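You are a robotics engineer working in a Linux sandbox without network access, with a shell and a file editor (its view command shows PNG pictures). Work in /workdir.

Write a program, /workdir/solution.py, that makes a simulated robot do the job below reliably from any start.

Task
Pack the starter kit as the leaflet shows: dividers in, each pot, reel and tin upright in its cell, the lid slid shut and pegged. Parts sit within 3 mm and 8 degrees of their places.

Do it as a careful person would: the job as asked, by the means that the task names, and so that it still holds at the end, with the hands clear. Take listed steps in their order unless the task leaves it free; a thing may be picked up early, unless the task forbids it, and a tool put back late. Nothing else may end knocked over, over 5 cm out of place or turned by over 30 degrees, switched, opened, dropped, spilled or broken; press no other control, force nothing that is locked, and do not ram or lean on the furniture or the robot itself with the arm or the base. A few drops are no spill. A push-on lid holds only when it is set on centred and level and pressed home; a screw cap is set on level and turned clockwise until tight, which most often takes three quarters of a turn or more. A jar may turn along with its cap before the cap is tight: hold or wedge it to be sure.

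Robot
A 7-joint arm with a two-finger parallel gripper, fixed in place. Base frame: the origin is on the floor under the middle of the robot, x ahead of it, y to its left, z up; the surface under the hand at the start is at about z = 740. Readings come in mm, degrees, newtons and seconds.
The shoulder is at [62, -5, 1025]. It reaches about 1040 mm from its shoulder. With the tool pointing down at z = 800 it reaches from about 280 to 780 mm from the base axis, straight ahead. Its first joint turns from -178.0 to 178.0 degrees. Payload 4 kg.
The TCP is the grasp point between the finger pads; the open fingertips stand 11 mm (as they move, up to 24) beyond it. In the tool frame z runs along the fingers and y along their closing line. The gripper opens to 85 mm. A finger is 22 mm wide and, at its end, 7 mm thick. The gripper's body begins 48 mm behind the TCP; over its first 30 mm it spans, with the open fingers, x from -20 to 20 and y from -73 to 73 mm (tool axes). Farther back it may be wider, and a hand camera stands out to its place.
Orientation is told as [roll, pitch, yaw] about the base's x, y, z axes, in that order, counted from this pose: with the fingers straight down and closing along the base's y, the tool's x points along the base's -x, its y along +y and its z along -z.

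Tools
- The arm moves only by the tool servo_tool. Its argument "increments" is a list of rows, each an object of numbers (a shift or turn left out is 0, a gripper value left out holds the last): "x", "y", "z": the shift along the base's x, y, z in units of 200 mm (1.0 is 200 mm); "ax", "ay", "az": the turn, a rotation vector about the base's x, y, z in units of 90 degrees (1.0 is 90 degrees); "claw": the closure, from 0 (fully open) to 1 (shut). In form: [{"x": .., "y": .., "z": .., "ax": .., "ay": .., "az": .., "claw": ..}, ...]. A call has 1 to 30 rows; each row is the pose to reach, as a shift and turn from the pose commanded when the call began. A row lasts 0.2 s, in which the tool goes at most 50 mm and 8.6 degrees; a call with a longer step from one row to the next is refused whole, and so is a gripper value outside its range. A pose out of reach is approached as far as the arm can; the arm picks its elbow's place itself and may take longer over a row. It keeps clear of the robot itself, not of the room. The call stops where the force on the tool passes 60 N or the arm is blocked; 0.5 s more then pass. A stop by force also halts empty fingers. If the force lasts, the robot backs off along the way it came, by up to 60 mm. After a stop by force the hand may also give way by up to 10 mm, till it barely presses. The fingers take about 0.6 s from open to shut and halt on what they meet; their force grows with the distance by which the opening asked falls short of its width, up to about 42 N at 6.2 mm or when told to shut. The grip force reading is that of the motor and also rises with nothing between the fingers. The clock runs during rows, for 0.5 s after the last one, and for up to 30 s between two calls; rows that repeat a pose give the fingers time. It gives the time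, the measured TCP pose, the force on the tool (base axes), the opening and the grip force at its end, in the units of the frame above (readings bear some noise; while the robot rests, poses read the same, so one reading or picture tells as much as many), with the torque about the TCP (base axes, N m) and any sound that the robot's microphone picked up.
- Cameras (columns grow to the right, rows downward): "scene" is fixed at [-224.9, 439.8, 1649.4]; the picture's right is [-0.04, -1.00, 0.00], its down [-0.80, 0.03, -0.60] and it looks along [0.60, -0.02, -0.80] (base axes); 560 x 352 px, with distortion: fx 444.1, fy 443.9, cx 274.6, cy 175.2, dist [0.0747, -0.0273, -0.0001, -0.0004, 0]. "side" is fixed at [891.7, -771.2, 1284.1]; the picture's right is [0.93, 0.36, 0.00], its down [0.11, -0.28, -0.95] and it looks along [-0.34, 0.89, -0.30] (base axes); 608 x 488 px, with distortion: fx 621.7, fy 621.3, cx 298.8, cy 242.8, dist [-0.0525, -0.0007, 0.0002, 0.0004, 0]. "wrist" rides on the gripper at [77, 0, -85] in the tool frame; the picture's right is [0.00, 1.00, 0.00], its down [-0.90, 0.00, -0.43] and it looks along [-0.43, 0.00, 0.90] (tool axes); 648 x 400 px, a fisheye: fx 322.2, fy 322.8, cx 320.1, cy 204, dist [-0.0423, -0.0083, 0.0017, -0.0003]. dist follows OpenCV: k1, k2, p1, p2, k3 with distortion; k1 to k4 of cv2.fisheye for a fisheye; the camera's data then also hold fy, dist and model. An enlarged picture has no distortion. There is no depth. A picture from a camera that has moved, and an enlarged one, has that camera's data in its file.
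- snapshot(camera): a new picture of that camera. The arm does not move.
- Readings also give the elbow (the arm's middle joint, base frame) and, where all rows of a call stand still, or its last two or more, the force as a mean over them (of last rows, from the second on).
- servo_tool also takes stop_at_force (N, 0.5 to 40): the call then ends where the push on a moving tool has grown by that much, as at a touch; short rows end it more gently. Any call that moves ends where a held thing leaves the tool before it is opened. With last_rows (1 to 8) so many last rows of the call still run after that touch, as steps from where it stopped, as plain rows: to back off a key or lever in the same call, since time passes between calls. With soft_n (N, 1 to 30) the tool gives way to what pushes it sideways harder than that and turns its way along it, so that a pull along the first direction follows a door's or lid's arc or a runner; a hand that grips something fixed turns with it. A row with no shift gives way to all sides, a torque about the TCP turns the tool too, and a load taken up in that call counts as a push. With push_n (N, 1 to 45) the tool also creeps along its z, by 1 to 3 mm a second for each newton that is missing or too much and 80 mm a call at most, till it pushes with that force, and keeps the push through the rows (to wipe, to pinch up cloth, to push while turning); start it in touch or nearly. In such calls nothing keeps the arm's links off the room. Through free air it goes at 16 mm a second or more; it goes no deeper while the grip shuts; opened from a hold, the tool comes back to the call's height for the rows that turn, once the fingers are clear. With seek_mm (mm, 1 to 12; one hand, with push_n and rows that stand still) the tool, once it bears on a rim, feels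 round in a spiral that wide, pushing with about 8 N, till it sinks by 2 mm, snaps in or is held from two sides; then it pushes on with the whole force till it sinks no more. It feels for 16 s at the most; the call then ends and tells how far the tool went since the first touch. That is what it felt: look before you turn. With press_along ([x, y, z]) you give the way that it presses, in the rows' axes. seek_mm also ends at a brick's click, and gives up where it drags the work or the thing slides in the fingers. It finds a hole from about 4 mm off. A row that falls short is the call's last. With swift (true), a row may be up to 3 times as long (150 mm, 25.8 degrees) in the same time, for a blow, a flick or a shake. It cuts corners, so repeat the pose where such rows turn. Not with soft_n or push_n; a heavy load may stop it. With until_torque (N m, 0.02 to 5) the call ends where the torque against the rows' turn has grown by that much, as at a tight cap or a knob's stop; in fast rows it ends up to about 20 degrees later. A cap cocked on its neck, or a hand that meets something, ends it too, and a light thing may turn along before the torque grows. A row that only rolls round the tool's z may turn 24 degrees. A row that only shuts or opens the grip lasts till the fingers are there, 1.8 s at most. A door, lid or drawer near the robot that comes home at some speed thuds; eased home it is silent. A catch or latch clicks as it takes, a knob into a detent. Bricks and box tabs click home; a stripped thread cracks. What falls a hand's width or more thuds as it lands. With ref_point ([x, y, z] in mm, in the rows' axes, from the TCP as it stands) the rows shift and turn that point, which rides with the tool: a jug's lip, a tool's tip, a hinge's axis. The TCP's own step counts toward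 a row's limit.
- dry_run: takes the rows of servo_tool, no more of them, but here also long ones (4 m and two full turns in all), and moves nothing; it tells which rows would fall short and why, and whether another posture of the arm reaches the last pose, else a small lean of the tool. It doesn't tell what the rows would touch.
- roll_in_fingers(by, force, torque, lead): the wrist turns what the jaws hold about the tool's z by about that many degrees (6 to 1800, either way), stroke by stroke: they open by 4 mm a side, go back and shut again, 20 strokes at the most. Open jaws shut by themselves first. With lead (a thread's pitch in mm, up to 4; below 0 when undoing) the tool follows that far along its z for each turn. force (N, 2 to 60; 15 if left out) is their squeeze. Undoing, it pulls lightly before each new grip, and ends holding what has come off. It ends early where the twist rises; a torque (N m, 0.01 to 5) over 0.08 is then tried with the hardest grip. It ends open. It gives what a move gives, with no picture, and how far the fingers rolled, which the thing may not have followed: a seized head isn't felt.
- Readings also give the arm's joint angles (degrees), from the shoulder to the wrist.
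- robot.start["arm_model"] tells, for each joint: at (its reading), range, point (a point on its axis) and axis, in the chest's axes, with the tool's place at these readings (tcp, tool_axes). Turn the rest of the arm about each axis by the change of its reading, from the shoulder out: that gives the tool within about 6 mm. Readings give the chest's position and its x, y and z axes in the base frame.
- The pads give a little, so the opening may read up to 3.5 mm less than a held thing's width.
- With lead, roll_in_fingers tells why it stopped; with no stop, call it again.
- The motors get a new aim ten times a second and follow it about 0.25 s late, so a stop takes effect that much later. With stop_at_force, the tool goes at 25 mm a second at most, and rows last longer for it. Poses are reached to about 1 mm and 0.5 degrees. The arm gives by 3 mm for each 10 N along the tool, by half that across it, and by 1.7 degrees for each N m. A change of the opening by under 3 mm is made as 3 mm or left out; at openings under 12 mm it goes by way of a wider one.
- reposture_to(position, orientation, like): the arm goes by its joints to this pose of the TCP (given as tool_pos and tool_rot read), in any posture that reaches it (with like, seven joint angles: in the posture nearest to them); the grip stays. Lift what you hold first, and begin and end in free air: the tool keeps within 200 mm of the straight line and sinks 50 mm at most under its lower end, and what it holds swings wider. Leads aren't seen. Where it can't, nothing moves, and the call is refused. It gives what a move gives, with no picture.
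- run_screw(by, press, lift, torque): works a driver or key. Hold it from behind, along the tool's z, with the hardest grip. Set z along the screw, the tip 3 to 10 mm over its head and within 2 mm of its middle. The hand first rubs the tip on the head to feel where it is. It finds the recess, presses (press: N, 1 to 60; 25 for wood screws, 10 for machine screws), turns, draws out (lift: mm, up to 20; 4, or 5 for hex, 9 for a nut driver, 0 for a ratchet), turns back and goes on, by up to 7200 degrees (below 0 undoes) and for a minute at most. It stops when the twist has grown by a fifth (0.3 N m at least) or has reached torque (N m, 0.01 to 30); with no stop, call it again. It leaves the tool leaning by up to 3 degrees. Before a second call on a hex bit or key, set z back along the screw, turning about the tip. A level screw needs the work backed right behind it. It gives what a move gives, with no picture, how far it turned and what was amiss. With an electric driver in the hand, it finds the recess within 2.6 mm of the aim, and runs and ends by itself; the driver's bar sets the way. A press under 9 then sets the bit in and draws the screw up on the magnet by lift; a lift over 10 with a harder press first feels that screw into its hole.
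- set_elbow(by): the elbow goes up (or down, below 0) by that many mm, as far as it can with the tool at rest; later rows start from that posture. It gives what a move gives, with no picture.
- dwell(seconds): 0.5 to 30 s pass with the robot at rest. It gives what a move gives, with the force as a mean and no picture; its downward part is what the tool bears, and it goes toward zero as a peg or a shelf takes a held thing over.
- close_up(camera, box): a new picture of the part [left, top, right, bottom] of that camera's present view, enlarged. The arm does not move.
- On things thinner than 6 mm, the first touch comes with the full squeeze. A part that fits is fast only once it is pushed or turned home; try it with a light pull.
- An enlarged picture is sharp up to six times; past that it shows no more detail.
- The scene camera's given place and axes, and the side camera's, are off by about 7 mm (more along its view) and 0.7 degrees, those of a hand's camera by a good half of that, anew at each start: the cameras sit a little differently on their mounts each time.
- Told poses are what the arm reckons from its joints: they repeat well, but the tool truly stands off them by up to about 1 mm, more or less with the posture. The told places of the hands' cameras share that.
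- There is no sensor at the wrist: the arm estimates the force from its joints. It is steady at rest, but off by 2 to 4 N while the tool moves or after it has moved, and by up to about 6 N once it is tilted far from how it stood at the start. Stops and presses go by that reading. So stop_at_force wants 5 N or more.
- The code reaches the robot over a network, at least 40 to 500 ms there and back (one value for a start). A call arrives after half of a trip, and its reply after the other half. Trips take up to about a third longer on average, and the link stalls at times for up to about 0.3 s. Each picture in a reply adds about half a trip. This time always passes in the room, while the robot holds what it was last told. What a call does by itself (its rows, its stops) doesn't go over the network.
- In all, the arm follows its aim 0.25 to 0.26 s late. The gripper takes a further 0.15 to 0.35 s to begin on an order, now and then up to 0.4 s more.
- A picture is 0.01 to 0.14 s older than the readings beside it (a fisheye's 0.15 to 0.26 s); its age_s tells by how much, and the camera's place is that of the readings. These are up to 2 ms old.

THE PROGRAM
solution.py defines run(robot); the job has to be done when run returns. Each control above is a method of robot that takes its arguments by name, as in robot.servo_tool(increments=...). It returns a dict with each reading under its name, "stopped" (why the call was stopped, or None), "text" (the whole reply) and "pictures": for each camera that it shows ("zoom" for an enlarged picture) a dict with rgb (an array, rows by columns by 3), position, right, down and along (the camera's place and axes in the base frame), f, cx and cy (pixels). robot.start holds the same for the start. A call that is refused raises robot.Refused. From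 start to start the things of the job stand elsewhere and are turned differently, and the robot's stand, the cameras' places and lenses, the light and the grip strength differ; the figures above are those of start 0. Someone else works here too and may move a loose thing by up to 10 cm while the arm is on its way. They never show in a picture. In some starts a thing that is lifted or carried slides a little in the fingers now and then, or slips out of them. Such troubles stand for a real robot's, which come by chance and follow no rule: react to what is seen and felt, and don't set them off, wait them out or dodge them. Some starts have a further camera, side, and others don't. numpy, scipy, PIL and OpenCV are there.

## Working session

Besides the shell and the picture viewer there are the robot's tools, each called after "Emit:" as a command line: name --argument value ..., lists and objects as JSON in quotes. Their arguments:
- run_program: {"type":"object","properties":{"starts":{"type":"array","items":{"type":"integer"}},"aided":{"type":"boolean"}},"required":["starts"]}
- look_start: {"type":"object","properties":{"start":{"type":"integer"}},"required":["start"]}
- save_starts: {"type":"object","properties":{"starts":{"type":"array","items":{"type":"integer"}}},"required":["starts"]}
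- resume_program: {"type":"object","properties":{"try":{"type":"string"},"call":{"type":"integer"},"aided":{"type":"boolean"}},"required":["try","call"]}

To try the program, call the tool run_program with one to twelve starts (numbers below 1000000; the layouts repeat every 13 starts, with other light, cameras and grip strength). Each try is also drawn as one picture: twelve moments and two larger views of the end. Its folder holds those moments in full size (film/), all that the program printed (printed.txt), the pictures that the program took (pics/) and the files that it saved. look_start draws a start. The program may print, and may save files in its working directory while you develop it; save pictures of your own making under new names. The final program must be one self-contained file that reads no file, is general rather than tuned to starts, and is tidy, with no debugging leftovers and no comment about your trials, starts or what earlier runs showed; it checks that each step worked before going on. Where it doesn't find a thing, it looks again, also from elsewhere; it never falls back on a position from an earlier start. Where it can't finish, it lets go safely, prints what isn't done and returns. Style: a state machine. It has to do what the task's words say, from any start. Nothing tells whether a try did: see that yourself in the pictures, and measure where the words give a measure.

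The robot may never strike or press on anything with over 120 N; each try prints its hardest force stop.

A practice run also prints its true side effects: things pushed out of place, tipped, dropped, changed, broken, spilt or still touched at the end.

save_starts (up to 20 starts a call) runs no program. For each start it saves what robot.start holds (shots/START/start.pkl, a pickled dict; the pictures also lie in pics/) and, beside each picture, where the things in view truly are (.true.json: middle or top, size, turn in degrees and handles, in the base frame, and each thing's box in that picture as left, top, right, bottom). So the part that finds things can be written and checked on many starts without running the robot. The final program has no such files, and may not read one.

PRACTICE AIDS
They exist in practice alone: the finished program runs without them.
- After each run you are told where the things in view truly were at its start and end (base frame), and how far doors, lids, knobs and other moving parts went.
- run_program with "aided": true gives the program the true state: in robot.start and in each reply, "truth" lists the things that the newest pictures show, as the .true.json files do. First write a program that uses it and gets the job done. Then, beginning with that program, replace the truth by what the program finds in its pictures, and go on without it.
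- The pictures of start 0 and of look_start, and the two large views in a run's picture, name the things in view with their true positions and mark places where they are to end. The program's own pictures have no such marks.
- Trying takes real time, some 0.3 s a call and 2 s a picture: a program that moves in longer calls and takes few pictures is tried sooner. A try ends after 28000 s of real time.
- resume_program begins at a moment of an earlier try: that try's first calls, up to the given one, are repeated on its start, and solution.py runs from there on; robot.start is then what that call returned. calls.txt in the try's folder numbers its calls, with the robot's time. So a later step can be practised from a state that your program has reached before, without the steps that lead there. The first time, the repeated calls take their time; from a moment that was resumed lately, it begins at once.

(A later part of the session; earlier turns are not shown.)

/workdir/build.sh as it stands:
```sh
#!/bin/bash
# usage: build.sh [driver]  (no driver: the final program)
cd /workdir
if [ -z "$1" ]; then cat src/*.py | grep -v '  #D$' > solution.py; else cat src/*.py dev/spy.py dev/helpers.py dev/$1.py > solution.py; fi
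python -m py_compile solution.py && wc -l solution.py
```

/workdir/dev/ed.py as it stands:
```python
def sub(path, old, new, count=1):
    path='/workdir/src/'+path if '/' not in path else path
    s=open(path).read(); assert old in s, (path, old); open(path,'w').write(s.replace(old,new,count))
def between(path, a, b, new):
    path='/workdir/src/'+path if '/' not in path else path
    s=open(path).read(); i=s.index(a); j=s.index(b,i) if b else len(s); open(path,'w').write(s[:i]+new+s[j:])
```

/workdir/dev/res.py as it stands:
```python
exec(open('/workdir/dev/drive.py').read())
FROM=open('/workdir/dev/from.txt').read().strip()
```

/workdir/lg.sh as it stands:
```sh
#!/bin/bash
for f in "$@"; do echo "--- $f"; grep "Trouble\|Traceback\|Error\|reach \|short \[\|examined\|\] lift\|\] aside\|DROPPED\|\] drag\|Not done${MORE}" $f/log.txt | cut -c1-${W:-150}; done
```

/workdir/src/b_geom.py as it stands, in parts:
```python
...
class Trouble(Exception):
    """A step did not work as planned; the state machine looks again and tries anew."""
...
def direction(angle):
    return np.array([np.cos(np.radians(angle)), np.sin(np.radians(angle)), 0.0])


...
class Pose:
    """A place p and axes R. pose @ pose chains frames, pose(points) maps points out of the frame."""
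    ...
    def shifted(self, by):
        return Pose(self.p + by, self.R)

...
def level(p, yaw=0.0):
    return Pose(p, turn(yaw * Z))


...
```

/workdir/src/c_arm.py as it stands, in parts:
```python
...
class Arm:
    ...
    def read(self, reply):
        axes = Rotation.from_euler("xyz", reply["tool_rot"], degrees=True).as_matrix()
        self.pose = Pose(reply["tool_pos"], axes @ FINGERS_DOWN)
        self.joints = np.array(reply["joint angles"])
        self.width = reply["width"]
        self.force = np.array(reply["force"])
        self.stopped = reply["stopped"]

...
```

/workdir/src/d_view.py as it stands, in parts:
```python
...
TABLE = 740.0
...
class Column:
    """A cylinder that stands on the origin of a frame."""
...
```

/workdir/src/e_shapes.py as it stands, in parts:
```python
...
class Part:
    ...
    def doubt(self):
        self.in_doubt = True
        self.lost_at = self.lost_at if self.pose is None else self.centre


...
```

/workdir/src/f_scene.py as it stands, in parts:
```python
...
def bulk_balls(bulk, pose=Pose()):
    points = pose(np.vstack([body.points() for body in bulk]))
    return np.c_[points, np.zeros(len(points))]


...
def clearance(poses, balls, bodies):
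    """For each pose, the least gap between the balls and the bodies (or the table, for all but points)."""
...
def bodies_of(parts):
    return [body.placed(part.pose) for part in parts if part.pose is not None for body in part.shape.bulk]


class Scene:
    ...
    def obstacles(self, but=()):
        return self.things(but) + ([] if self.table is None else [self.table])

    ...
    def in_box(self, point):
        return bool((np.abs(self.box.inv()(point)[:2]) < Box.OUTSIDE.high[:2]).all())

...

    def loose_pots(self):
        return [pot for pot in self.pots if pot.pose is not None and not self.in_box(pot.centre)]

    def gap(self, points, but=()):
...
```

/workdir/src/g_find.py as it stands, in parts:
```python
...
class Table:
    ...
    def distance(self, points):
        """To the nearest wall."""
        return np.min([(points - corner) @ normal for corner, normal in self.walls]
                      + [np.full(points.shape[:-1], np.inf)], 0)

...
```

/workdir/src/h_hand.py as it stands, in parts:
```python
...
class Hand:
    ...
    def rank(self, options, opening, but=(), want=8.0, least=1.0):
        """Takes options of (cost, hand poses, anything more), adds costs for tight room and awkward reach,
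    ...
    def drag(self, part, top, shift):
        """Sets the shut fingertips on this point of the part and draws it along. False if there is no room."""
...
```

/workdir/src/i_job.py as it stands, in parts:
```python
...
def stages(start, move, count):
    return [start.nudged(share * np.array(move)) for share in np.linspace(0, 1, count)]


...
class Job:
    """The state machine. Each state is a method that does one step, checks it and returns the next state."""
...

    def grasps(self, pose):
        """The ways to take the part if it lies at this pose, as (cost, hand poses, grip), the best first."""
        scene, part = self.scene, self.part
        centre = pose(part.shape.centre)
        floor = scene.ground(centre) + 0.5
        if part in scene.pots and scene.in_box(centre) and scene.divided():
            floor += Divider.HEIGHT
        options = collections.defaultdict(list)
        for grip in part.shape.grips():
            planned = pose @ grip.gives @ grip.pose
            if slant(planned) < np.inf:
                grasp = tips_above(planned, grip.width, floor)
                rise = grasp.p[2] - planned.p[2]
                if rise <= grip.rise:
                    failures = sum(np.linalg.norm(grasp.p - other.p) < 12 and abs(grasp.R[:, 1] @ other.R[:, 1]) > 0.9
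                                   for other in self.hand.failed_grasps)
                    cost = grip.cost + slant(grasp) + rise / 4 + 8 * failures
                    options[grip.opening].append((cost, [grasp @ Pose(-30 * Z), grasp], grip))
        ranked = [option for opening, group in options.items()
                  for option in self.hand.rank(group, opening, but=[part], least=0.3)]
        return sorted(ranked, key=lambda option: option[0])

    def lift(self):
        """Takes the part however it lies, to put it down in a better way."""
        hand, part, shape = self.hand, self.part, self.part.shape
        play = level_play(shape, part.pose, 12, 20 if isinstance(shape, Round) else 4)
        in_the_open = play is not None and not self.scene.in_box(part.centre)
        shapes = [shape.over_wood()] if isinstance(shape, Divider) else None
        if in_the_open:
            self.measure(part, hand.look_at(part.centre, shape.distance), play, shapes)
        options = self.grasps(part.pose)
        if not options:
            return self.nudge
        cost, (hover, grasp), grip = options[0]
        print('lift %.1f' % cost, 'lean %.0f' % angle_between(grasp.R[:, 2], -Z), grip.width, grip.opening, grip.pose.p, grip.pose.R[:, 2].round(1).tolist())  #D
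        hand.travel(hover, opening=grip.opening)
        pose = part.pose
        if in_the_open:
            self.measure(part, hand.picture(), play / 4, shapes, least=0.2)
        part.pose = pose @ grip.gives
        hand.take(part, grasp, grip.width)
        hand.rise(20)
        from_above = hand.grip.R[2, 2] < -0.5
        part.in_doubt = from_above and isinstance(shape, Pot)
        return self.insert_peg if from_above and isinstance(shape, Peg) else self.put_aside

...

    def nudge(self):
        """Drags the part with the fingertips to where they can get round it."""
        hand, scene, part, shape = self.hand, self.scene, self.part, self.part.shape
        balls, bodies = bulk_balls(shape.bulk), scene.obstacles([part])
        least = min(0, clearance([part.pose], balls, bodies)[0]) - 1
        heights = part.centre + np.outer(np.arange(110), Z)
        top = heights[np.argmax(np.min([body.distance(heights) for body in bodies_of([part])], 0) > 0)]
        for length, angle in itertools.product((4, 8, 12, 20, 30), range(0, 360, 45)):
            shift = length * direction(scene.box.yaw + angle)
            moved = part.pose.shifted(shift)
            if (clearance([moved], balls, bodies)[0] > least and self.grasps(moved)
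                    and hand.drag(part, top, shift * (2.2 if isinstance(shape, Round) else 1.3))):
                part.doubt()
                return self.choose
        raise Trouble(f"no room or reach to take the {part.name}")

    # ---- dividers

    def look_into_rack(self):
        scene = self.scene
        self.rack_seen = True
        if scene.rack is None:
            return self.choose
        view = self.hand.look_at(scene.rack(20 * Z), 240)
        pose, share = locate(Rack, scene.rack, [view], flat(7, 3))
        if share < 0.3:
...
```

```bash
cd /workdir && cat > /tmp/e.py <<'EOF'
exec(open('/workdir/dev/ed.py').read())
sub('i_job.py','''    def grasps(self, pose):
        """The ways to take the part if it lies at this pose, as (cost, hand poses, grip), the best first."""''','''    def grasps(self, pose, least=0.3):
        """The ways to take the part if it lies at this pose, as (cost, hand poses, grip), the best first."""''')
sub('i_job.py','''for option in self.hand.rank(group, opening, but=[part], least=0.3)]''','''for option in self.hand.rank(group, opening, but=[part], least=least)]''')
between('i_job.py','    def nudge(self):','    # ---- dividers','''    def nudge(self):
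        """Drags the part with the fingertips to where they can get round it, or else takes a neighbour away."""
        hand, scene, part, shape = self.hand, self.scene, self.part, self.part.shape
        balls, bodies = bulk_balls(shape.bulk), scene.obstacles([part])
        least = min(0, clearance([part.pose], balls, bodies)[0] - 0.8)
        heights = part.centre + np.outer(np.arange(110), Z)
        top = heights[np.argmax(np.min([body.distance(heights) for body in bodies_of([part])], 0) > 0)]
        gaps = {other: clearance([part.pose], balls, bodies_of([other]))[0] for other in scene.loose(but=part)}
        neighbours = [other for other in sorted(gaps, key=gaps.get) if gaps[other] < 50]
        rooms = (2.5,) if neighbours else (2.5, 0.3)
        for room, length, angle in itertools.product(rooms, (4, 8, 12, 20, 30, 45, 70), range(0, 360, 30)):
            shift = length * direction(scene.box.yaw + angle)
            path = stages(Pose(), (*shift, 0, 0, 0), 5)[1:]
            if (clearance([step @ part.pose for step in path], balls, bodies).min() > least
                    and self.grasps(part.pose.shifted(shift), room)
                    and hand.drag(part, top, shift * (2.2 if isinstance(shape, Round) else 1.2))):
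                part.doubt()
                return self.choose
        if not neighbours:
            raise Trouble(f"no room or reach to take the {part.name}")
        scene.reserved.append(Column(130, 10, level(part.centre * [1, 1, 0] + TABLE * Z)))
        self.part = neighbours[0]
        return self.lift

''')
sub('i_job.py','''        return self.insert_peg if from_above and isinstance(shape, Peg) else self.put_aside''','''        return self.insert_peg if from_above and isinstance(shape, Peg) and self.scene.lid.packed else self.put_aside''')
sub('f_scene.py','''    def loose_pots(self):
        return [pot for pot in self.pots if pot.pose is not None and not self.in_box(pot.centre)]
''','''    def loose(self, but=None):
        """The pots, the lid and the peg, as far as they are known to be on the table."""
        return [part for part in (*self.pots, self.lid, self.peg)
                if part is not but and part.pose is not None and not part.in_doubt and not self.in_box(part.centre)]

    def loose_pots(self):
        return [part for part in self.loose() if part in self.pots]
''')
EOF
python /tmp/e.py; cat src/b_geom.py; grep -n "reserved" src/*.py
```

```text
# ---------------------------------------------------------------- geometry

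X, Y, Z = np.eye(3)
FINGERS_DOWN = np.diag([-1.0, 1.0, -1.0])


class Trouble(Exception):
    """A step did not work as planned; the state machine looks again and tries anew."""


def turn(vector):
    """Rotation matrix of a rotation vector in degrees."""
    return cv2.Rodrigues(np.radians(np.asarray(vector, float)))[0]


def turn_vector(matrix):
    return Rotation.from_matrix(matrix).as_rotvec(degrees=True)


def wrap(angle, period=360.0):
    return (angle + period / 2) % period - period / 2


def unit(v):
    return v / np.maximum(np.linalg.norm(v, axis=-1, keepdims=True), 1e-12)


def heading(v):
    return float(np.degrees(np.arctan2(v[1], v[0])))


def direction(angle):
    return np.array([np.cos(np.radians(angle)), np.sin(np.radians(angle)), 0.0])


def angle_between(a, b):
    return float(np.degrees(np.arccos(np.clip(unit(a) @ unit(b), -1, 1))))


def swing(a, b):
    """The smallest rotation that takes direction a to direction b."""
    return turn(unit(np.cross(a, b)) * angle_between(a, b))


class Pose:
    """A place p and axes R. pose @ pose chains frames, pose(points) maps points out of the frame."""

    def __init__(self, p=(0, 0, 0), R=np.eye(3)):
        self.p, self.R = np.array(p, float), np.array(R, float)

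    def __matmul__(self, other):
        return Pose(self(other.p), self.R @ other.R)

    def __call__(self, points):
        return np.asarray(points, float) @ self.R.T + self.p

    def inv(self):
        return Pose(-self.R.T @ self.p, self.R.T)

    def shifted(self, by):
        return Pose(self.p + by, self.R)

    def raised(self, by):
        return self.shifted(by * Z)

    def at_height(self, z):
        return self.raised(z - self.p[2])

    def nudged(self, six):
        """Shifted and turned along its own axes."""
        return self @ Pose(six[:3], turn(six[3:6]))

    @property
    def yaw(self):
        return heading(self.R[:, 0])


def level(p, yaw=0.0):
    return Pose(p, turn(yaw * Z))


def hand_axes(yaw, tilt=0.0):
    """Fingers down, turned by yaw, then tilted about their closing line (above 0 lifts the camera)."""
    return turn(yaw * Z) @ turn(tilt * Y) @ FINGERS_DOWN


def spins(step):
    return [level((0, 0, 0), yaw) for yaw in range(0, 360, step)]


ENDS = spins(180)
RIM_POINTS = np.array([direction(angle) for angle in range(0, 360, 30)])
src/f_scene.py:55:        self.reserved = []
src/f_scene.py:98:        bodies = self.obstacles(but) + self.reserved + ([] if Box in but else [Box.OUTSIDE.placed(self.box)])
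src/h_hand.py:194:            self.scene.reserved += [body.placed(pose @ self.grip) for body in self.held.shape.bulk]
src/i_job.py:340:        scene.reserved.append(Column(130, 10, level(part.centre * [1, 1, 0] + TABLE * Z)))
src/i_job.py:607:        scene.reserved = []
src/i_job.py:615:            scene.reserved = [Box.OUTSIDE.placed(box) for box in stages(scene.box, move, 9)]
```

```bash
cd /workdir && cat > /tmp/e.py <<'EOF'
exec(open('/workdir/dev/ed.py').read())
sub('i_job.py','''            path = stages(Pose(), (*shift, 0, 0, 0), 5)[1:]
            if (clearance([step @ part.pose for step in path], balls, bodies).min() > least
                    and self.grasps(part.pose.shifted(shift), room)
''','''            path = [part.pose.shifted(share * shift) for share in (0.25, 0.5, 0.75, 1)]
            if (clearance(path, balls, bodies).min() > least and self.grasps(path[-1], room)
''')
EOF
python /tmp/e.py; echo 032_start301 > dev/from.txt
cat >> dev/res.py <<'EOF'
EOF
cat > dev/resd.py <<'EOF'
exec(open('/workdir/dev/res.py').read())
_choose = Job.choose
def choose(self):
    if sum(p.packed for p in self.scene.parts) >= int(open('/workdir/dev/until.txt').read()): return None
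    return _choose(self)
Job.choose = choose
EOF
echo 4 > dev/until.txt; ./build.sh resd; sed -n 124,128p runs/032_start301/calls.txt | cut -c1-120
```

```text
2503 solution.py
124 277.2 s close_up
125 281.7 s servo_tool
126 281.9 s close_up
127 288.0 s servo_tool
128 288.2 s close_up
```

Emit:
resume_program --try "032_start301" --call 126 --aided true

```text
start 301: the program ran to its end; ended at 645 s after 152 calls; force stops 0; side effects: none; picture: runs/033_start301/film.png
truly, at the start (base frame, mm): kit box middle [504.0, 472.0, 771.0], turned -52.0 degrees; long divider middle [711.0, 220.0, 759.0], turned -48.0 degrees; short divider middle [630.0, 148.0, 759.0], turned -48.0 degrees; short divider middle [657.0, 172.0, 759.0], turned -48.0 degrees; short divider middle [684.0, 196.0, 759.0], turned -48.0 degrees; red bead pot middle [446.0, 715.0, 760.0], turned 54.0 degrees; yellow bead pot middle [299.0, 469.0, 760.0], turned -113.0 degrees; green bead pot middle [512.0, 682.0, 760.0], turned 170.0 degrees; purple bead pot middle [369.0, 406.0, 760.0], turned 104.0 degrees; pink bead pot middle [206.0, 655.0, 760.0], turned -150.0 degrees; white thread reel middle [253.0, 577.0, 760.0], turned 140.0 degrees; blue thread reel middle [311.0, 758.0, 760.0], turned -70.0 degrees; clasp tin middle [314.0, 607.0, 759.0], turned 30.0 degrees; sliding lid middle [799.0, 337.0, 752.0], turned 137.0 degrees; locking peg middle [568.0, 328.0, 756.0], turned -136.0 degrees; peg block middle [481.0, 325.0, 751.0], turned -45.0 degrees
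truly, at the end (base frame, mm): kit box middle [503.0, 472.0, 771.0], turned -51.0 degrees; long divider middle [499.0, 477.0, 762.0], turned -51.0 degrees; short divider middle [533.0, 436.0, 762.0], turned 39.0 degrees; short divider middle [499.0, 477.0, 762.0], turned 39.0 degrees; short divider middle [466.0, 519.0, 762.0], turned -141.0 degrees; red bead pot middle [446.0, 715.0, 760.0], turned 54.0 degrees; yellow bead pot middle [299.0, 469.0, 760.0], turned -113.0 degrees; green bead pot middle [512.0, 682.0, 760.0], turned 170.0 degrees; purple bead pot middle [369.0, 406.0, 760.0], turned 104.0 degrees; pink bead pot middle [206.0, 655.0, 760.0], turned -150.0 degrees; white thread reel middle [253.0, 577.0, 760.0], turned 140.0 degrees; blue thread reel middle [311.0, 758.0, 760.0], turned -70.0 degrees; clasp tin middle [314.0, 607.0, 759.0], turned 30.0 degrees; sliding lid middle [799.0, 337.0, 752.0], turned 137.0 degrees; locking peg middle [568.0, 328.0, 756.0], turned -136.0 degrees; peg block middle [481.0, 325.0, 751.0], turned -45.0 degrees
packed 4 troubles 2
```

```bash
cd /workdir && MORE='\|result\|== nudge\| touch\| dragged\|take' W=150 ./lg.sh runs/033_*
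```

```text
--- runs/033_start301
[10 304s] examined [636.3 388.7 760. ] merit 1.55 at [639.8 392.2 742. ] tilt 90  | err [-1.2  0.2  0. ] true tilt 90
[12 310s] lift 55.8 lean 0 28.0 34 [17.  21.9 14. ] [0.0, -1.0, -0.0]
[16 319s] take short divider 0.0 [ 1.3 -0.1 -3.2]
[17 320s] Trouble: the fingers did not close on the short divider.
[40 377s] Trouble: the short divider was not where it had been seen.
[67 443s] examined [640.1 392.4 760. ] merit 1.54 at [634.9 404.9 742. ] tilt 90  | err [-1.1 -0.1  0. ] true tilt 90
[69 449s] == nudge short divider
[69 449s] drag [41.9 34.   0. ] [635.7 403.5 745. ]
[71 459s]  touch [0.9 0.2 2.1] [-0.3 -1.2  0.2]
[72 465s]  dragged [41.7 33.8  2. ] [-1.6 -2.3  2.7]
[83 489s] examined [635.7 403.5 760. ] merit 1.51 at [675.9 438.8 742. ] tilt 90  | err [-1.1 -0.2  0. ] true tilt 90
[85 498s] lift 56.4 lean 30 28.0 42 [ 5.1 18.7 14. ] [0.5, -0.9, 0.0]
[89 505s] take short divider 28.0 [-0.3  0.4 -0. ]
[90 506s] aside [315.7 618.1 782. ] [0.0, 1.0, 0.0] lean 30
[98 524s] lift 25.8 lean 73 4 30.0 [22.8  0.  35.6] [0.5, 0.0, -0.9]
[104 542s] take short divider 4.1 [ 0.1  0.3 -0.1]
[105 543s] aside [112.4 652.9 740. ] [0.0, 0.0, 1.0] lean 30
[118 572s] take short divider 4.1 [-0.1 -0.4 -0. ]
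[131 603s] result short divider at [-1.3 -0.1] yaw 0 tilt 0 z [748.0, 776.0]
[137 614s] take short divider 4.1 [ 0.3 -0.   0.2]
[150 644s] result short divider at [-0.6  0.8] yaw 0 tilt 0 z [748.0, 776.0]
```

```bash
cd /workdir && echo "pot tin:0.5 lid:0.4 peg:0.5" > dev/kinds.txt && ./build.sh drop
```

```text
2525 solution.py
```

Emit:
run_program --starts '[307,308,309,310,311,312,313,314]' --aided true

```text
start 307: the program ran to its end; ended at 2264 s after 790 calls; force stops 0; side effects: none; picture: runs/034_start307/film.png
truly, at the start (base frame, mm): kit box middle [423.0, 307.0, 771.0], turned 45.0 degrees; long divider middle [704.0, 77.0, 759.0], turned -30.0 degrees; short divider middle [650.0, -16.0, 759.0], turned -30.0 degrees; short divider middle [668.0, 15.0, 759.0], turned -30.0 degrees; short divider middle [686.0, 46.0, 759.0], turned -30.0 degrees; red bead pot middle [464.0, 587.0, 760.0], turned -116.0 degrees; yellow bead pot middle [392.0, 566.0, 760.0], turned -140.0 degrees; green bead pot middle [477.0, 683.0, 760.0], turned -41.0 degrees; purple bead pot middle [567.0, 508.0, 760.0], turned -1.0 degrees; pink bead pot middle [595.0, 282.0, 760.0], turned 22.0 degrees; white thread reel middle [258.0, 521.0, 760.0], turned -145.0 degrees; blue thread reel middle [414.0, 473.0, 760.0], turned -39.0 degrees; clasp tin middle [503.0, 486.0, 759.0], turned -46.0 degrees; sliding lid middle [872.0, 141.0, 752.0], turned -48.0 degrees; locking peg middle [521.0, 112.0, 756.0], turned -114.0 degrees; peg block middle [481.0, 184.0, 751.0], turned -45.0 degrees
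truly, at the end (base frame, mm): kit box middle [442.0, 361.0, 771.0], turned -13.0 degrees; long divider middle [436.0, 363.0, 762.0], turned -13.0 degrees; short divider middle [489.0, 350.0, 762.0], turned 77.0 degrees; short divider middle [436.0, 363.0, 762.0], turned 77.0 degrees; short divider middle [384.0, 375.0, 762.0], turned 77.0 degrees; red bead pot middle [364.0, 408.0, 768.0], turned -101.0 degrees; yellow bead pot middle [417.0, 394.0, 768.0], turned 64.0 degrees; green bead pot middle [469.0, 383.0, 768.0], turned 8.0 degrees; purple bead pot middle [522.0, 371.0, 768.0], turned -162.0 degrees; pink bead pot middle [352.0, 356.0, 768.0], turned -6.0 degrees; white thread reel middle [404.0, 344.0, 768.0], turned -178.0 degrees; blue thread reel middle [456.0, 331.0, 768.0], turned -42.0 degrees; clasp tin middle [508.0, 318.0, 767.0], turned 134.0 degrees; sliding lid middle [449.0, 359.0, 804.0], turned 167.0 degrees; locking peg middle [524.0, 110.0, 748.0], turned -147.0 degrees; peg block middle [481.0, 184.0, 751.0], turned -45.0 degrees
packed 13 troubles 11

start 308: the simulator could not run this start; take another

start 309: the program ran to its end; ended at 1707 s after 637 calls; force stops 0; side effects: none; picture: runs/034_start309/film.png
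truly, at the start (base frame, mm): kit box middle [616.0, 183.0, 771.0], turned 113.0 degrees; long divider middle [728.0, -95.0, 759.0], turned -47.0 degrees; short divider middle [650.0, -169.0, 759.0], turned -47.0 degrees; short divider middle [676.0, -145.0, 759.0], turned -47.0 degrees; short divider middle [702.0, -120.0, 759.0], turned -47.0 degrees; red bead pot middle [420.0, 87.0, 760.0], turned -164.0 degrees; yellow bead pot middle [277.0, 359.0, 760.0], turned -117.0 degrees; green bead pot middle [388.0, 351.0, 760.0], turned -148.0 degrees; purple bead pot middle [473.0, 353.0, 760.0], turned 45.0 degrees; pink bead pot middle [360.0, 289.0, 760.0], turned -68.0 degrees; white thread reel middle [295.0, 231.0, 760.0], turned 101.0 degrees; blue thread reel middle [600.0, 547.0, 760.0], turned -28.0 degrees; clasp tin middle [546.0, 477.0, 759.0], turned 62.0 degrees; sliding lid middle [827.0, -40.0, 752.0], turned -40.0 degrees; locking peg middle [605.0, -24.0, 756.0], turned -147.0 degrees
truly, at the end (base frame, mm): kit box middle [617.0, 183.0, 771.0], turned 113.0 degrees; long divider middle [620.0, 177.0, 762.0], turned -67.0 degrees; short divider middle [599.0, 226.0, 762.0], turned 23.0 degrees; short divider middle [620.0, 176.0, 762.0], turned 22.0 degrees; short divider middle [640.0, 127.0, 762.0], turned 23.0 degrees; red bead pot middle [626.0, 92.0, 768.0], turned 150.0 degrees; yellow bead pot middle [605.0, 141.0, 768.0], turned 121.0 degrees; green bead pot middle [585.0, 191.0, 768.0], turned -102.0 degrees; purple bead pot middle [565.0, 240.0, 768.0], turned -22.0 degrees; pink bead pot middle [675.0, 112.0, 768.0], turned -8.0 degrees; white thread reel middle [656.0, 162.0, 768.0], turned 74.0 degrees; blue thread reel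 middle [635.0, 211.0, 768.0], turned -26.0 degrees; clasp tin middle [614.0, 261.0, 767.0], turned 23.0 degrees; sliding lid middle [616.0, 185.0, 804.0], turned 113.0 degrees; locking peg middle [585.0, 249.0, 804.0], turned -83.0 degrees
packed 13 troubles 9

start 310: the program ran to its end; ended at 1607 s after 485 calls; force stops 0; side effects: none; picture: runs/034_start310/film.png
truly, at the start (base frame, mm): kit box middle [495.0, 374.0, 771.0], turned -52.0 degrees; long divider middle [654.0, 140.0, 759.0], turned -40.0 degrees; short divider middle [584.0, 58.0, 759.0], turned -40.0 degrees; short divider middle [607.0, 85.0, 759.0], turned -40.0 degrees; short divider middle [630.0, 113.0, 759.0], turned -40.0 degrees; red bead pot middle [357.0, 296.0, 760.0], turned -118.0 degrees; yellow bead pot middle [236.0, 438.0, 760.0], turned -54.0 degrees; green bead pot middle [212.0, 505.0, 760.0], turned -115.0 degrees; purple bead pot middle [300.0, 382.0, 760.0], turned -63.0 degrees; pink bead pot middle [189.0, 617.0, 760.0], turned -56.0 degrees; white thread reel middle [397.0, 555.0, 760.0], turned -125.0 degrees; blue thread reel middle [485.0, 548.0, 760.0], turned -136.0 degrees; clasp tin middle [285.0, 611.0, 759.0], turned -77.0 degrees; sliding lid middle [846.0, 208.0, 752.0], turned -112.0 degrees; locking peg middle [330.0, 520.0, 756.0], turned 139.0 degrees; peg block middle [445.0, 219.0, 751.0], turned -45.0 degrees
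truly, at the end (base frame, mm): kit box middle [496.0, 375.0, 771.0], turned -52.0 degrees; long divider middle [491.0, 380.0, 762.0], turned -52.0 degrees; short divider middle [524.0, 337.0, 762.0], turned 38.0 degrees; short divider middle [492.0, 380.0, 762.0], turned 38.0 degrees; short divider middle [458.0, 423.0, 762.0], turned -142.0 degrees; red bead pot middle [464.0, 460.0, 768.0], turned 72.0 degrees; yellow bead pot middle [497.0, 419.0, 768.0], turned -81.0 degrees; green bead pot middle [530.0, 376.0, 768.0], turned 111.0 degrees; purple bead pot middle [562.0, 333.0, 768.0], turned 71.0 degrees; pink bead pot middle [189.0, 617.0, 760.0], turned -56.0 degrees; white thread reel middle [397.0, 555.0, 760.0], turned -125.0 degrees; blue thread reel middle [485.0, 548.0, 760.0], turned -136.0 degrees; clasp tin middle [258.0, 511.0, 759.0], turned 42.0 degrees; sliding lid middle [846.0, 208.0, 752.0], turned -112.0 degrees; locking peg middle [330.0, 520.0, 756.0], turned 139.0 degrees; peg block middle [445.0, 219.0, 751.0], turned -45.0 degrees
packed 8 troubles 5

start 311: the program ran to its end; ended at 1131 s after 420 calls; force stops 0; side effects: kb block was pushed out of place; picture: runs/034_start311/film.png
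truly, at the start (base frame, mm): kit box middle [538.0, 285.0, 771.0], turned -40.0 degrees; long divider middle [729.0, 52.0, 759.0], turned -25.0 degrees; short divider middle [683.0, -46.0, 759.0], turned -25.0 degrees; short divider middle [698.0, -13.0, 759.0], turned -25.0 degrees; short divider middle [714.0, 20.0, 759.0], turned -25.0 degrees; red bead pot middle [314.0, 398.0, 760.0], turned 126.0 degrees; yellow bead pot middle [470.0, 586.0, 760.0], turned -48.0 degrees; green bead pot middle [315.0, 503.0, 760.0], turned 169.0 degrees; purple bead pot middle [414.0, 540.0, 760.0], turned -106.0 degrees; pink bead pot middle [480.0, 665.0, 760.0], turned 71.0 degrees; white thread reel middle [549.0, 512.0, 760.0], turned -75.0 degrees; blue thread reel middle [374.0, 451.0, 760.0], turned -78.0 degrees; clasp tin middle [307.0, 301.0, 759.0], turned 126.0 degrees; sliding lid middle [954.0, 156.0, 752.0], turned 149.0 degrees; locking peg middle [571.0, 451.0, 756.0], turned 141.0 degrees; peg block middle [516.0, 148.0, 751.0], turned -45.0 degrees
truly, at the end (base frame, mm): kit box middle [541.0, 286.0, 771.0], turned -40.0 degrees; long divider middle [535.0, 290.0, 762.0], turned -40.0 degrees; short divider middle [577.0, 256.0, 762.0], turned 50.0 degrees; short divider middle [535.0, 290.0, 762.0], turned 50.0 degrees; short divider middle [494.0, 325.0, 762.0], turned 50.0 degrees; red bead pot middle [490.0, 363.0, 768.0], turned -128.0 degrees; yellow bead pot middle [532.0, 328.0, 768.0], turned -77.0 degrees; green bead pot middle [573.0, 294.0, 768.0], turned 14.0 degrees; purple bead pot middle [614.0, 260.0, 768.0], turned -175.0 degrees; pink bead pot middle [480.0, 665.0, 760.0], turned 71.0 degrees; white thread reel middle [549.0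, 512.0, 760.0], turned -75.0 degrees; blue thread reel middle [374.0, 451.0, 760.0], turned -78.0 degrees; clasp tin middle [360.0, 298.0, 759.0], turned 169.0 degrees; sliding lid middle [954.0, 156.0, 752.0], turned 149.0 degrees; locking peg middle [571.0, 451.0, 756.0], turned 141.0 degrees; peg block middle [612.0, 52.0, 751.0], turned 150.0 degrees
packed 8 troubles 11

start 312: the simulator could not run this start; take another

start 313: the program ran to its end; ended at 1795 s after 611 calls; force stops 0; side effects: none; picture: runs/034_start313/film.png
truly, at the start (base frame, mm): kit box middle [596.0, 362.0, 771.0], turned -14.0 degrees; long divider middle [744.0, 141.0, 759.0], turned -51.0 degrees; short divider middle [660.0, 73.0, 759.0], turned -51.0 degrees; short divider middle [688.0, 96.0, 759.0], turned -51.0 degrees; short divider middle [716.0, 118.0, 759.0], turned -51.0 degrees; red bead pot middle [263.0, 672.0, 760.0], turned 154.0 degrees; yellow bead pot middle [368.0, 322.0, 760.0], turned -42.0 degrees; green bead pot middle [469.0, 486.0, 760.0], turned 157.0 degrees; purple bead pot middle [396.0, 589.0, 760.0], turned -107.0 degrees; pink bead pot middle [273.0, 470.0, 760.0], turned -94.0 degrees; white thread reel middle [361.0, 764.0, 760.0], turned 138.0 degrees; blue thread reel middle [325.0, 514.0, 760.0], turned 68.0 degrees; clasp tin middle [409.0, 456.0, 759.0], turned -117.0 degrees; sliding lid middle [917.0, 192.0, 752.0], turned 165.0 degrees; locking peg middle [776.0, 10.0, 756.0], turned 116.0 degrees; peg block middle [516.0, 219.0, 751.0], turned -45.0 degrees
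truly, at the end (base frame, mm): kit box middle [596.0, 363.0, 771.0], turned -54.0 degrees; long divider middle [592.0, 368.0, 762.0], turned -54.0 degrees; short divider middle [593.0, 368.0, 762.0], turned 36.0 degrees; short divider middle [560.0, 412.0, 762.0], turned -144.0 degrees; short divider middle [624.0, 325.0, 762.0], turned 36.0 degrees; red bead pot middle [566.0, 449.0, 768.0], turned 1.0 degrees; yellow bead pot middle [598.0, 406.0, 768.0], turned 65.0 degrees; green bead pot middle [629.0, 364.0, 768.0], turned -157.0 degrees; purple bead pot middle [661.0, 319.0, 768.0], turned -179.0 degrees; pink bead pot middle [273.0, 470.0, 760.0], turned -94.0 degrees; white thread reel middle [361.0, 764.0, 760.0], turned 138.0 degrees; blue thread reel middle [325.0, 514.0, 760.0], turned 68.0 degrees; clasp tin middle [563.0, 373.0, 767.0], turned -54.0 degrees; sliding lid middle [917.0, 192.0, 752.0], turned 165.0 degrees; locking peg middle [776.0, 10.0, 756.0], turned 116.0 degrees
packed 8 troubles 10

start 314: the simulator could not run this start; take another
```

```bash
cd /workdir; ls runs | grep 034; for s in 307 309; do MORE='\|victims' W=165 ./lg.sh runs/034_start$s | grep -v "reach \[" | awk 'NR<=48'; done
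```

```text
034_start307
034_start308
034_start309
034_start310
034_start311
034_start312
034_start313
034_start314
--- runs/034_start307
[0 0s] victims ['purple pot', 'lid']
[131 278s] DROPPED purple pot [482.6 331.3 905. ]
[131 278s] Trouble: the purple pot slipped out of the fingers.
[157 336s] examined [488.8 335.5 760. ] merit 1.11 at [489.7 330.2 796.7] tilt 0 box | err [-0.3  0.2  0.7] true tilt 0
[157 336s] lift 0.2 lean 0 38.0 54.0 [ 0.   0.  39.9] [0.0, 0.0, -1.0]
[161 357s] aside [576.4 203.1 740. ] [0.0, 0.0, 1.0] lean 0
[177 393s] examined [576.4 203.1 760. ] merit 1.27 at [576.8 203.7 760. ] tilt 0  | err [-0.2  0.7  0. ] true tilt 0
[205 456s] Trouble: the yellow pot was not where it had been seen.
[306 673s] lift 5.2 lean 30 50 74 [-0.  -7.5 29.3] [0.0, 0.5, -0.9]
[311 684s] aside [669.4 239.7 740. ] [0.0, 0.0, 1.0] lean 30
[328 736s] DROPPED lid [588.1 326.4 907.6]
[328 736s] Trouble: the lid slipped out of the fingers.
[354 803s] examined [587.9 326.2 760. ] merit 0.73 at [595.4 324.2 795.2] tilt 0  | err [-1.6  0.2  3.2] true tilt 20
[364 855s] examined [532.3 390.4 760. ] merit 0.62 at [596.1 325.  794.2] tilt 0  | err [-0.9  1.   2.2] true tilt 20
[375 901s] examined [521.  292.6 760. ] merit 0.68 at [593.8 324.1 796.8] tilt 0  | err [-3.2  0.1  4.8] true tilt 20
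[377 933s] lift 0.9 lean 0 14 38 [ 0.   0.  30.5] [0.0, 0.0, -1.0]
[382 944s] aside [669.4 239.7 740. ] [0.0, 0.0, 1.0] lean 0
[414 1024s] lift 7.7 lean 55 16.0 32.0 [-16.1   0.    8.2] [0.8, 0.0, 0.6]
[422 1045s] aside [516.1 125.2 748. ] [-1.0, 0.0, 0.0] lean 35
[429 1064s] lift 3.6 lean 50 16.0 32.0 [-17.2   0.   36.1] [0.6, 0.0, -0.8]
[440 1106s] Trouble: the peg did not find its hole.
[441 1108s] aside [516.1 125.2 748. ] [-1.0, 0.0, 0.0] lean 50
[472 1194s] examined [528.6 103.6 760. ] merit 1.20 at [525.  111.7 748. ] tilt 90  | err [-0.   0.7  0. ] true tilt 91
[474 1219s] lift 3.6 lean 50 16.0 32.0 [-17.2   0.   36.1] [0.6, 0.0, -0.8]
[486 1264s] Trouble: the peg did not find its hole.
[487 1266s] aside [516.1 125.2 748. ] [-1.0, 0.0, 0.0] lean 50
[517 1342s] examined [528.6 103.6 760. ] merit 1.23 at [523.8 110.9 748. ] tilt 90  | err [-0.2 -0.1  0. ] true tilt 91
[519 1375s] lift 3.6 lean 50 16.0 32.0 [-17.2   0.   36.1] [0.6, 0.0, -0.8]
[530 1418s] Trouble: the peg did not find its hole.
[531 1420s] aside [516.1 125.2 748. ] [-1.0, 0.0, 0.0] lean 50
[563 1506s] examined [528.6 103.6 760. ] merit 1.22 at [523.8 111.  748. ] tilt 90  | err [-0.2  0.   0. ] true tilt 91
[565 1533s] lift 3.6 lean 50 16.0 32.0 [-17.2   0.   36.1] [0.6, 0.0, -0.8]
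[576 1575s] Trouble: the peg did not find its hole.
[577 1577s] aside [516.1 125.2 748. ] [-1.0, 0.0, 0.0] lean 50
[606 1648s] examined [528.6 103.6 760. ] merit 1.22 at [524.8 111.3 748. ] tilt 90  | err [-0.2  0.3  0. ] true tilt 91
[608 1674s] lift 3.6 lean 50 16.0 32.0 [-17.2   0.   36.1] [0.6, 0.0, -0.8]
[620 1718s] Trouble: the peg did not find its hole.
[621 1720s] aside [516.1 125.2 748. ] [-1.0, 0.0, 0.0] lean 50
[651 1794s] examined [528.6 103.6 760. ] merit 1.23 at [524.9 111.  748. ] tilt 90  | err [-0.1  0.   0. ] true tilt 91
[653 1821s] lift 3.6 lean 50 16.0 32.0 [-17.2   0.   36.1] [0.6, 0.0, -0.8]
[664 1864s] Trouble: the peg did not find its hole.
[665 1866s] aside [516.1 125.2 748. ] [-1.0, 0.0, 0.0] lean 50
[697 1946s] examined [528.6 103.6 760. ] merit 1.22 at [524.8 111.4 748. ] tilt 90  | err [-0.2  0.4  0. ] true tilt 91
[699 1970s] lift 3.6 lean 50 16.0 32.0 [-17.2   0.   36.1] [0.6, 0.0, -0.8]
[712 2016s] Trouble: the peg did not find its hole.
[713 2018s] aside [516.1 125.2 748. ] [-1.0, 0.0, 0.0] lean 50
[743 2093s] examined [528.6 103.6 760. ] merit 1.20 at [524.9 111.6 748. ] tilt 90  | err [-0.1  0.6  0. ] true tilt 91
--- runs/034_start309
[0 0s] victims ['pink pot', 'peg']
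[142 286s] Trouble: the yellow pot slipped out of the fingers.
[171 346s] examined [350.2 341.  760. ] merit 1.19 at [310.2 371.3 760. ] tilt 0  | err [-0.8 -0.7  0. ] true tilt 0
[191 387s] Trouble: the red pot slipped out of the fingers.
[218 447s] examined [491.5  90.4 760. ] merit 1.14 at [442.   81.4 760. ] tilt 0  | err [ 0.  -0.6  0. ] true tilt 0
[287 593s] DROPPED pink pot [506.7 255.4 905. ]
[287 593s] Trouble: the pink pot slipped out of the fingers.
[315 665s] examined [511.5 247.9 760. ] merit 1.31 at [484.8 266.3 760. ] tilt 0  | err [-0.2 -0.7  0. ] true tilt 0
[330 709s] lift 2.3 lean 15 14 38 [-4.8  0.  32. ] [0.3, -0.0, -1.0]
[336 722s] aside [441.4 403.1 740. ] [0.0, 0.0, 1.0] lean 15
[372 820s] lift 6.6 lean 55 16.0 32.0 [-16.1   0.    8.2] [0.8, 0.0, 0.6]
[379 834s] aside [556.3 -40.6 748. ] [-1.0, 0.0, 0.0] lean 35
[386 854s] lift 2.5 lean 40 16.0 32.0 [18.8  0.  33.5] [-0.8, 0.0, -0.6]
[396 880s] DROPPED peg [548.1 247.1 927.9]
[396 880s] Trouble: the peg slipped out of the fingers.
[422 943s] examined [557.1 246.8 760. ] merit 0.86 at [574.  284.1 796.2] tilt 180 box | err [-11.   35.1  -7.8] true tilt 91
[431 979s] examined [319.2  90.5 760. ] merit 0.54 at [537.7 130.1 780.4] tilt 90  | err [ -47.3 -118.9  -23.6] true tilt 91
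[431 979s] drag [-38.4  91.3   0. ] [574.  284.1 813.2]
[448 1049s] examined [574.  284.1 760. ] merit 0.60 at [574.2 284.4 796.9] tilt 0 box | err [-10.8  35.4  -7.1] true tilt 91
[448 1049s] Trouble: the peg was not found.
[473 1112s] examined [574.  284.1 760. ] merit 0.85 at [574.2 283.9 795.7] tilt 180 box | err [-10.8  34.9  -8.3] true tilt 91
[482 1150s] examined [294.2 115.5 760. ] merit 0.61 at [510.6 244.8 763.3] tilt 90  | err [-74.4  -4.2 -40.7] true tilt 91
[482 1150s] drag [-38.3  91.3   0. ] [574.2 283.9 812.7]
[499 1225s] examined [574.2 283.9 760. ] merit 0.59 at [574.  283.8 796. ] tilt 0 box | err [-11.   34.8  -8. ] true tilt 91
[499 1225s] Trouble: the peg was not found.
[526 1316s] examined [574.2 283.9 760. ] merit 0.84 at [574.4 283.6 796.4] tilt 180 box | err [-10.6  34.6  -7.6] true tilt 91
[526 1316s] drag [-38.3  91.3   0. ] [574.4 283.6 813.4]
[542 1379s] examined [574.4 283.6 760. ] merit 0.61 at [574.1 284.4 796.6] tilt 0 box | err [-10.9  35.4  -7.4] true tilt 91
[542 1379s] Trouble: the peg was not found.
[567 1455s] examined [574.4 283.6 760. ] merit 1.10 at [574.8 283.5 780.1] tilt 180 box | err [-10.2  34.5 -23.9] true tilt 91
[567 1455s] Trouble: no room or reach to take the peg.
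[593 1546s] examined [574.8 283.5 760. ] merit 0.84 at [574.1 283.9 796.2] tilt 180 box | err [-10.9  34.9  -7.8] true tilt 91
[602 1579s] examined [301.7 108.  760. ] merit 0.73 at [518.  255.7 754.5] tilt 90  | err [-67.    6.7 -49.5] true tilt 91
[602 1579s] drag [-38.2  91.3   0. ] [574.1 283.9 813.2]
[619 1649s] examined [574.1 283.9 760. ] merit 0.57 at [577.3 282.4 758.7] tilt 90 box | err [ -7.7  33.4 -45.3] true tilt 91
[619 1649s] Trouble: the peg was not found.
[637 1707s] Not done: peg.
```

```bash
cd /workdir && for s in 310 311 313; do MORE='\|victims' W=160 ./lg.sh runs/034_start$s | grep -v "reach \[" | awk 'NR<=30'; done; for s in 308 312 314; do ls runs/034_start$s; MORE='\|victims' W=160 ./lg.sh runs/034_start$s | tail -8; tail -2 runs/034_start$s/log.txt; done
```

```text
--- runs/034_start310
[0 0s] victims ['clasp tin', 'clasp tin', 'lid']
[111 265s] Trouble: the purple pot was not where it had been seen.
[191 455s] DROPPED clasp tin [434.7 469.  905. ]
[191 455s] Trouble: the clasp tin slipped out of the fingers.
[220 531s] examined [428.7 466.4 760. ] merit 0.98 at [400.5 503.  759. ] tilt 90  | err [-0.5  1.   0. ] true tilt 90
[223 553s] lift 5.9 lean 42 38.0 54.0 [17.6  0.  16.9] [-0.8, 0.0, -0.6]
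[229 570s] aside [254.2 493.1 740. ] [0.0, 0.0, 1.0] lean 50
[246 621s] examined [254.2 493.1 760. ] merit 0.91 at [255.3 492.8 760. ] tilt 0  | err [-0.7  0.8  1. ] true tilt 0
[256 665s] examined [614.  116.9 760. ] merit 0.74 at [634.5 131.2 773.6] tilt 90  | err [ 378.5 -360.8   14.6] true tilt 0
[265 697s] DROPPED clasp tin [248.9 492.  900.4]
[265 697s] Trouble: the clasp tin slipped out of the fingers.
[293 785s] examined [255.7 491.9 760. ] merit 0.84 at [257.5 511.7 760. ] tilt 0  | err [-0.5  0.7  1. ] true tilt 0
[303 840s] examined [593.9  93.5 760. ] merit 0.90 at [646.1 124.4 761.5] tilt 90  | err [ 388.1 -386.6    2.5] true tilt 0
[314 884s] examined [445.1 219.6 760. ] merit 1.03 at [621.6 138.6 759.2] tilt 90  | err [ 363.6 -372.4    0.2] true tilt 0
[324 922s] examined [621.6 138.6 760. ] merit 0.77 at [450.3 217.  759. ] tilt 90  | err [ 192.3 -294.     0. ] true tilt 0
[335 967s] examined [445.1 219.6 760. ] merit 0.90 at [572.1  95.3 772. ] tilt 90  | err [ 314.1 -415.7   13. ] true tilt 0
[345 1018s] examined [572.1  95.3 760. ] merit 0.96 at [634.9 123.7 772. ] tilt 90  | err [ 376.9 -387.3   13. ] true tilt 0
[347 1035s] lift 4.1 lean 40 38.0 54.0 [17.6  0.  16.9] [-0.8, 0.0, -0.6]
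[350 1044s] Trouble: the clasp tin was not where it had been seen.
[375 1122s] examined [648.2 121.1 760. ] merit 0.80 at [636.4 131.8 772. ] tilt 90  | err [ 378.4 -379.2   13. ] true tilt 0
[386 1165s] examined [584.4  73.6 760. ] merit 0.85 at [616.5 105.5 772. ] tilt 90  | err [ 358.5 -405.5   13. ] true tilt 0
[388 1178s] lift 6.1 lean 0 38.0 45.0 [22.9  0.  19. ] [-1.0, 0.0, -0.0]
[394 1192s] Trouble: the fingers did not close on the clasp tin.
[421 1289s] examined [606.8 112.3 760. ] merit 0.72 at [520.5 308.5 767. ] tilt 90 box | err [ 262.5 -202.5    8. ] true tilt 0
[432 1340s] examined [444.9 218.2 760. ] merit 0.93 at [621.4 138.6 760.2] tilt 90  | err [ 363.4 -372.4    1.2] true tilt 0
[442 1382s] examined [621.4 138.6 760. ] merit 0.80 at [518.2 306.9 767. ] tilt 90 box | err [ 260.2 -204.1    8. ] true tilt 0
[453 1436s] examined [444.9 218.2 760. ] merit 0.96 at [577.2  83.6 760.5] tilt 90  | err [ 319.2 -427.4    1.5] true tilt 0
[463 1489s] examined [577.2  83.6 760. ] merit 0.83 at [656.  116.6 760.5] tilt 71  | err [ 398.  -394.4    1.5] true tilt 0
[473 1541s] examined [632.2 135.4 760. ] merit 0.72 at [519.1 306.6 767. ] tilt 90 box | err [ 261.1 -204.4    8. ] true tilt 0
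--- runs/034_start311
[0 0s] victims ['red pot', 'clasp tin']
[157 322s] DROPPED red pot [442.2 372.4 905. ]
[157 322s] Trouble: the red pot slipped out of the fingers.
[182 379s] examined [441.  379.9 760. ] merit 1.30 at [411.8 381.2 760. ] tilt 0  | err [-0.2  0.2  0. ] true tilt 0
[206 434s] DROPPED clasp tin [368.1 295.2 905. ]
[206 434s] Trouble: the clasp tin slipped out of the fingers.
[234 486s] examined [362.  299.7 760. ] merit 0.77 at [360.9 298.4 760. ] tilt 0  | err [0.9 0.4 1. ] true tilt 0
[243 520s] examined [696.7  19.9 760. ] merit 0.93 at [695.4 -37.1 762.1] tilt 84  | err [ 335.4 -335.1    3.1] true tilt 0
[254 552s] examined [515.9 148.3 760. ] merit 1.01 at [516.9 148.  759. ] tilt 90  | err [ 156.9 -150.     0. ] true tilt 0
[256 572s] lift 10.5 lean 0 38.0 54.0 [19.9  0.  20. ] [-1.0, 0.0, -0.0]
[262 585s] aside [599.3  98.4 759. ] [1.0, 0.0, 0.0] lean 0
[263 589s] Trouble: the clasp tin slipped out of the fingers.
[290 664s] examined [538.2 137.1 760. ] merit 1.00 at [701.9  49.1 759.2] tilt 90  | err [ 341.9 -248.9    0.2] true tilt 0
[299 706s] examined [701.9  49.1 760. ] merit 0.81 at [695.2 -18.1 772. ] tilt 90  | err [ 335.2 -316.1   13. ] true tilt 0
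[309 761s] examined [675.9 -21.7 760. ] merit 0.94 at [694.6 -36.3 772. ] tilt 90  | err [ 334.6 -334.3   13. ] true tilt 0
[320 808s] examined [530.4 137.8 760. ] merit 0.96 at [531.  136.8 761.8] tilt 86  | err [ 171.  -161.2    2.8] true tilt 0
[320 808s] lift 10.1 lean 41 38.0 54.0 [17.6  0.  29.9] [-0.8, 0.0, -0.6]
[324 835s] Trouble: the fingers did not close on the clasp tin.
[326 840s] reach reach, approached as far as the arm can: row 2 (row 2: joint 6 at its end (1 is at the shoulder); short by 8.0 mm and 0.0 degrees)
[326 840s] Trouble: stopped on the way: out of reach.
[327 841s] reach each, approached as far as the arm can: row 2 (row 2: joint 6 at its end (1 is at the shoulder); short by 11.0 mm and 0.0 degrees)
[328 842s] reach each, approached as far as the arm can: row 2 (row 2: joint 6 at its end (1 is at the shoulder); short by 13.0 mm and 1.0 degrees)
[328 842s] Trouble: stopped on the way: out of reach.
[329 844s] reach each, approached as far as the arm can: row 2 (row 2: joint 6 at its end (1 is at the shoulder); short by 10.0 mm and 0.0 degrees)
[330 845s] reach each, approached as far as the arm can: row 2 (row 2: joint 6 at its end (1 is at the shoulder); short by 11.0 mm and 1.0 degrees)
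[330 845s] Trouble: stopped on the way: out of reach.
[331 846s] reach each, approached as far as the arm can: row 2 (row 2: joint 6 at its end (1 is at the shoulder); short by 10.0 mm and 0.0 degrees)
[332 848s] reach each, approached as far as the arm can: row 2 (row 2: joint 6 at its end (1 is at the shoulder); short by 11.0 mm and 1.0 degrees)
[332 848s] Trouble: stopped on the way: out of reach.
--- runs/034_start313
[0 0s] victims ['red pot', 'clasp tin']
[171 346s] DROPPED red pot [340.6 634.5 905. ]
[171 346s] Trouble: the red pot slipped out of the fingers.
[198 406s] examined [345.2 628.5 760. ] merit 1.10 at [331.7 632.7 760. ] tilt 0  | err [0.7 0.7 0. ] true tilt 0
[228 467s] DROPPED clasp tin [535.8 378.3 905. ]
[228 467s] Trouble: the clasp tin slipped out of the fingers.
[256 544s] examined [538.9 371.7 760. ] merit 0.90 at [561.  370.7 767. ] tilt 90 box | err [ 1.  -0.3  0. ] true tilt 90
[265 580s] examined [671.7 100.2 760. ] merit 0.93 at [746.6 117.8 755.6] tilt 90  | err [ 186.6 -253.2  -11.4] true tilt 90
[276 622s] examined [517.7 218.4 760. ] merit 0.92 at [561.4 370.9 767. ] tilt 90 box | err [ 1.4 -0.1  0. ] true tilt 90
[278 634s] lift 10.2 lean 0 33 42 [32.9  0.  20. ] [-1.0, 0.0, -0.0]
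[284 647s] Trouble: the fingers did not close on the clasp tin.
[311 727s] examined [743.9 117.1 760. ] merit 0.90 at [678.6  88.5 772. ] tilt 90  | err [ 118.6 -282.5    5. ] true tilt 90
[321 782s] examined [670. 101. 760.] merit 0.86 at [746.3 117.8 755.8] tilt 90  | err [ 186.3 -253.2  -11.2] true tilt 90
[332 828s] examined [515.3 219.4 760. ] merit 0.85 at [517.  218.8 759. ] tilt 90  | err [ -43.  -152.2   -8. ] true tilt 90
[334 844s] Trouble: the clasp tin was not where it had been seen.
[359 910s] examined [678.6  88.5 760. ] merit 0.89 at [719.7 139.9 758.8] tilt 90  | err [ 159.7 -231.1   -8.2] true tilt 90
[370 958s] examined [517.2 220.3 760. ] merit 0.83 at [517.  218.3 759. ] tilt 90  | err [ -43.  -152.7   -8. ] true tilt 90
[372 974s] lift 7.3 lean 0 38.0 45.0 [22.9  0.  19. ] [-1.0, 0.0, -0.0]
[378 987s] Trouble: the fingers did not close on the clasp tin.
[402 1051s] examined [720.7 147.  760. ] merit 0.82 at [659.1  99.1 760. ] tilt 76  | err [  99.1 -271.9   -7. ] true tilt 90
[413 1091s] examined [517.3 220.4 760. ] merit 0.92 at [561.4 371.  767. ] tilt 90 box | err [ 1.4 -0.   0. ] true tilt 90
[423 1127s] examined [561.4 371.  760. ] merit 0.94 at [561.6 371.7 767. ] tilt 90 box | err [1.6 0.7 0. ] true tilt 90
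[433 1175s] examined [671.1 100.1 760. ] merit 0.93 at [746.5 117.9 755.7] tilt 90  | err [ 186.5 -253.1  -11.3] true tilt 90
[433 1175s] lift 16.8 lean 0 33 42 [32.9  0.  20. ] [-1.0, 0.0, -0.0]
[437 1198s] Trouble: the fingers did not close on the clasp tin.
[462 1268s] examined [561.6 371.7 760. ] merit 0.98 at [562.8 372.  767. ] tilt 90 box | err [ 0.8 -0.   0. ] true tilt 90
[462 1268s] lift 24.8 lean 0 33 42 [32.9  0.  20. ] [-1.0, 0.0, -0.0]
[466 1302s] Trouble: the fingers did not close on the clasp tin.
[492 1385s] examined [562.8 372.  760. ] merit 0.80 at [560.4 377.5 767. ] tilt 90 box | err [-2.6  4.5  0. ] true tilt 90
ck.pkl
log.txt
pics
pics.pkl
printed.txt
solution.py
--- runs/034_start308
[0 0s] victims ['pink pot', 'clasp tin', 'lid']
[180 412s] Trouble: row 1 steps farther than a row can; nothing moved.
[181 414s] Trouble: the clasp tin slipped out of the fingers.
[198 443s] == choose clasp tin
[198 443s] == examine clasp tin
ck.pkl
log.txt
pics
pics.pkl
printed.txt
solution.py
--- runs/034_start312
[0 0s] victims ['red pot', 'clasp tin', 'lid', 'peg']
[40 95s] aside [243.5 550.1 740. ] [0.0, 0.0, 1.0] lean 10
[50 124s] aside [127.9 601.1 740. ] [0.0, 0.0, 1.0] lean 0
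[174 387s] Trouble: the yellow pot slipped out of the fingers.
[203 452s] examined [283.7 489.8 760. ] merit 1.42 at [250.6 474.  760. ] tilt 0  | err [-0.4  0.   0. ] true tilt 0
[203 452s] plan 2.1 tilt 0
[205 462s] measure yellow pot 0.86 [ 0.4 -0.4  0. ] err [-0.  -0.4  0. ] 60.0
ck.pkl
log.txt
pics
pics.pkl
printed.txt
solution.py
--- runs/034_start314
[0 0s] victims ['green pot', 'clasp tin', 'peg']
[130 289s] DROPPED green pot [507.1 673.  905. ]
[130 289s] Trouble: the green pot slipped out of the fingers.
[155 352s] examined [512.  682.3 760. ] merit 1.38 at [513.1 682.7 760. ] tilt 0  | err [0.1 0.7 0. ] true tilt 0
[211 468s] DROPPED clasp tin [403.6 549.7 905. ]
[211 468s] Trouble: the clasp tin slipped out of the fingers.
[227 492s] == choose clasp tin
[227 492s] == examine clasp tin
```

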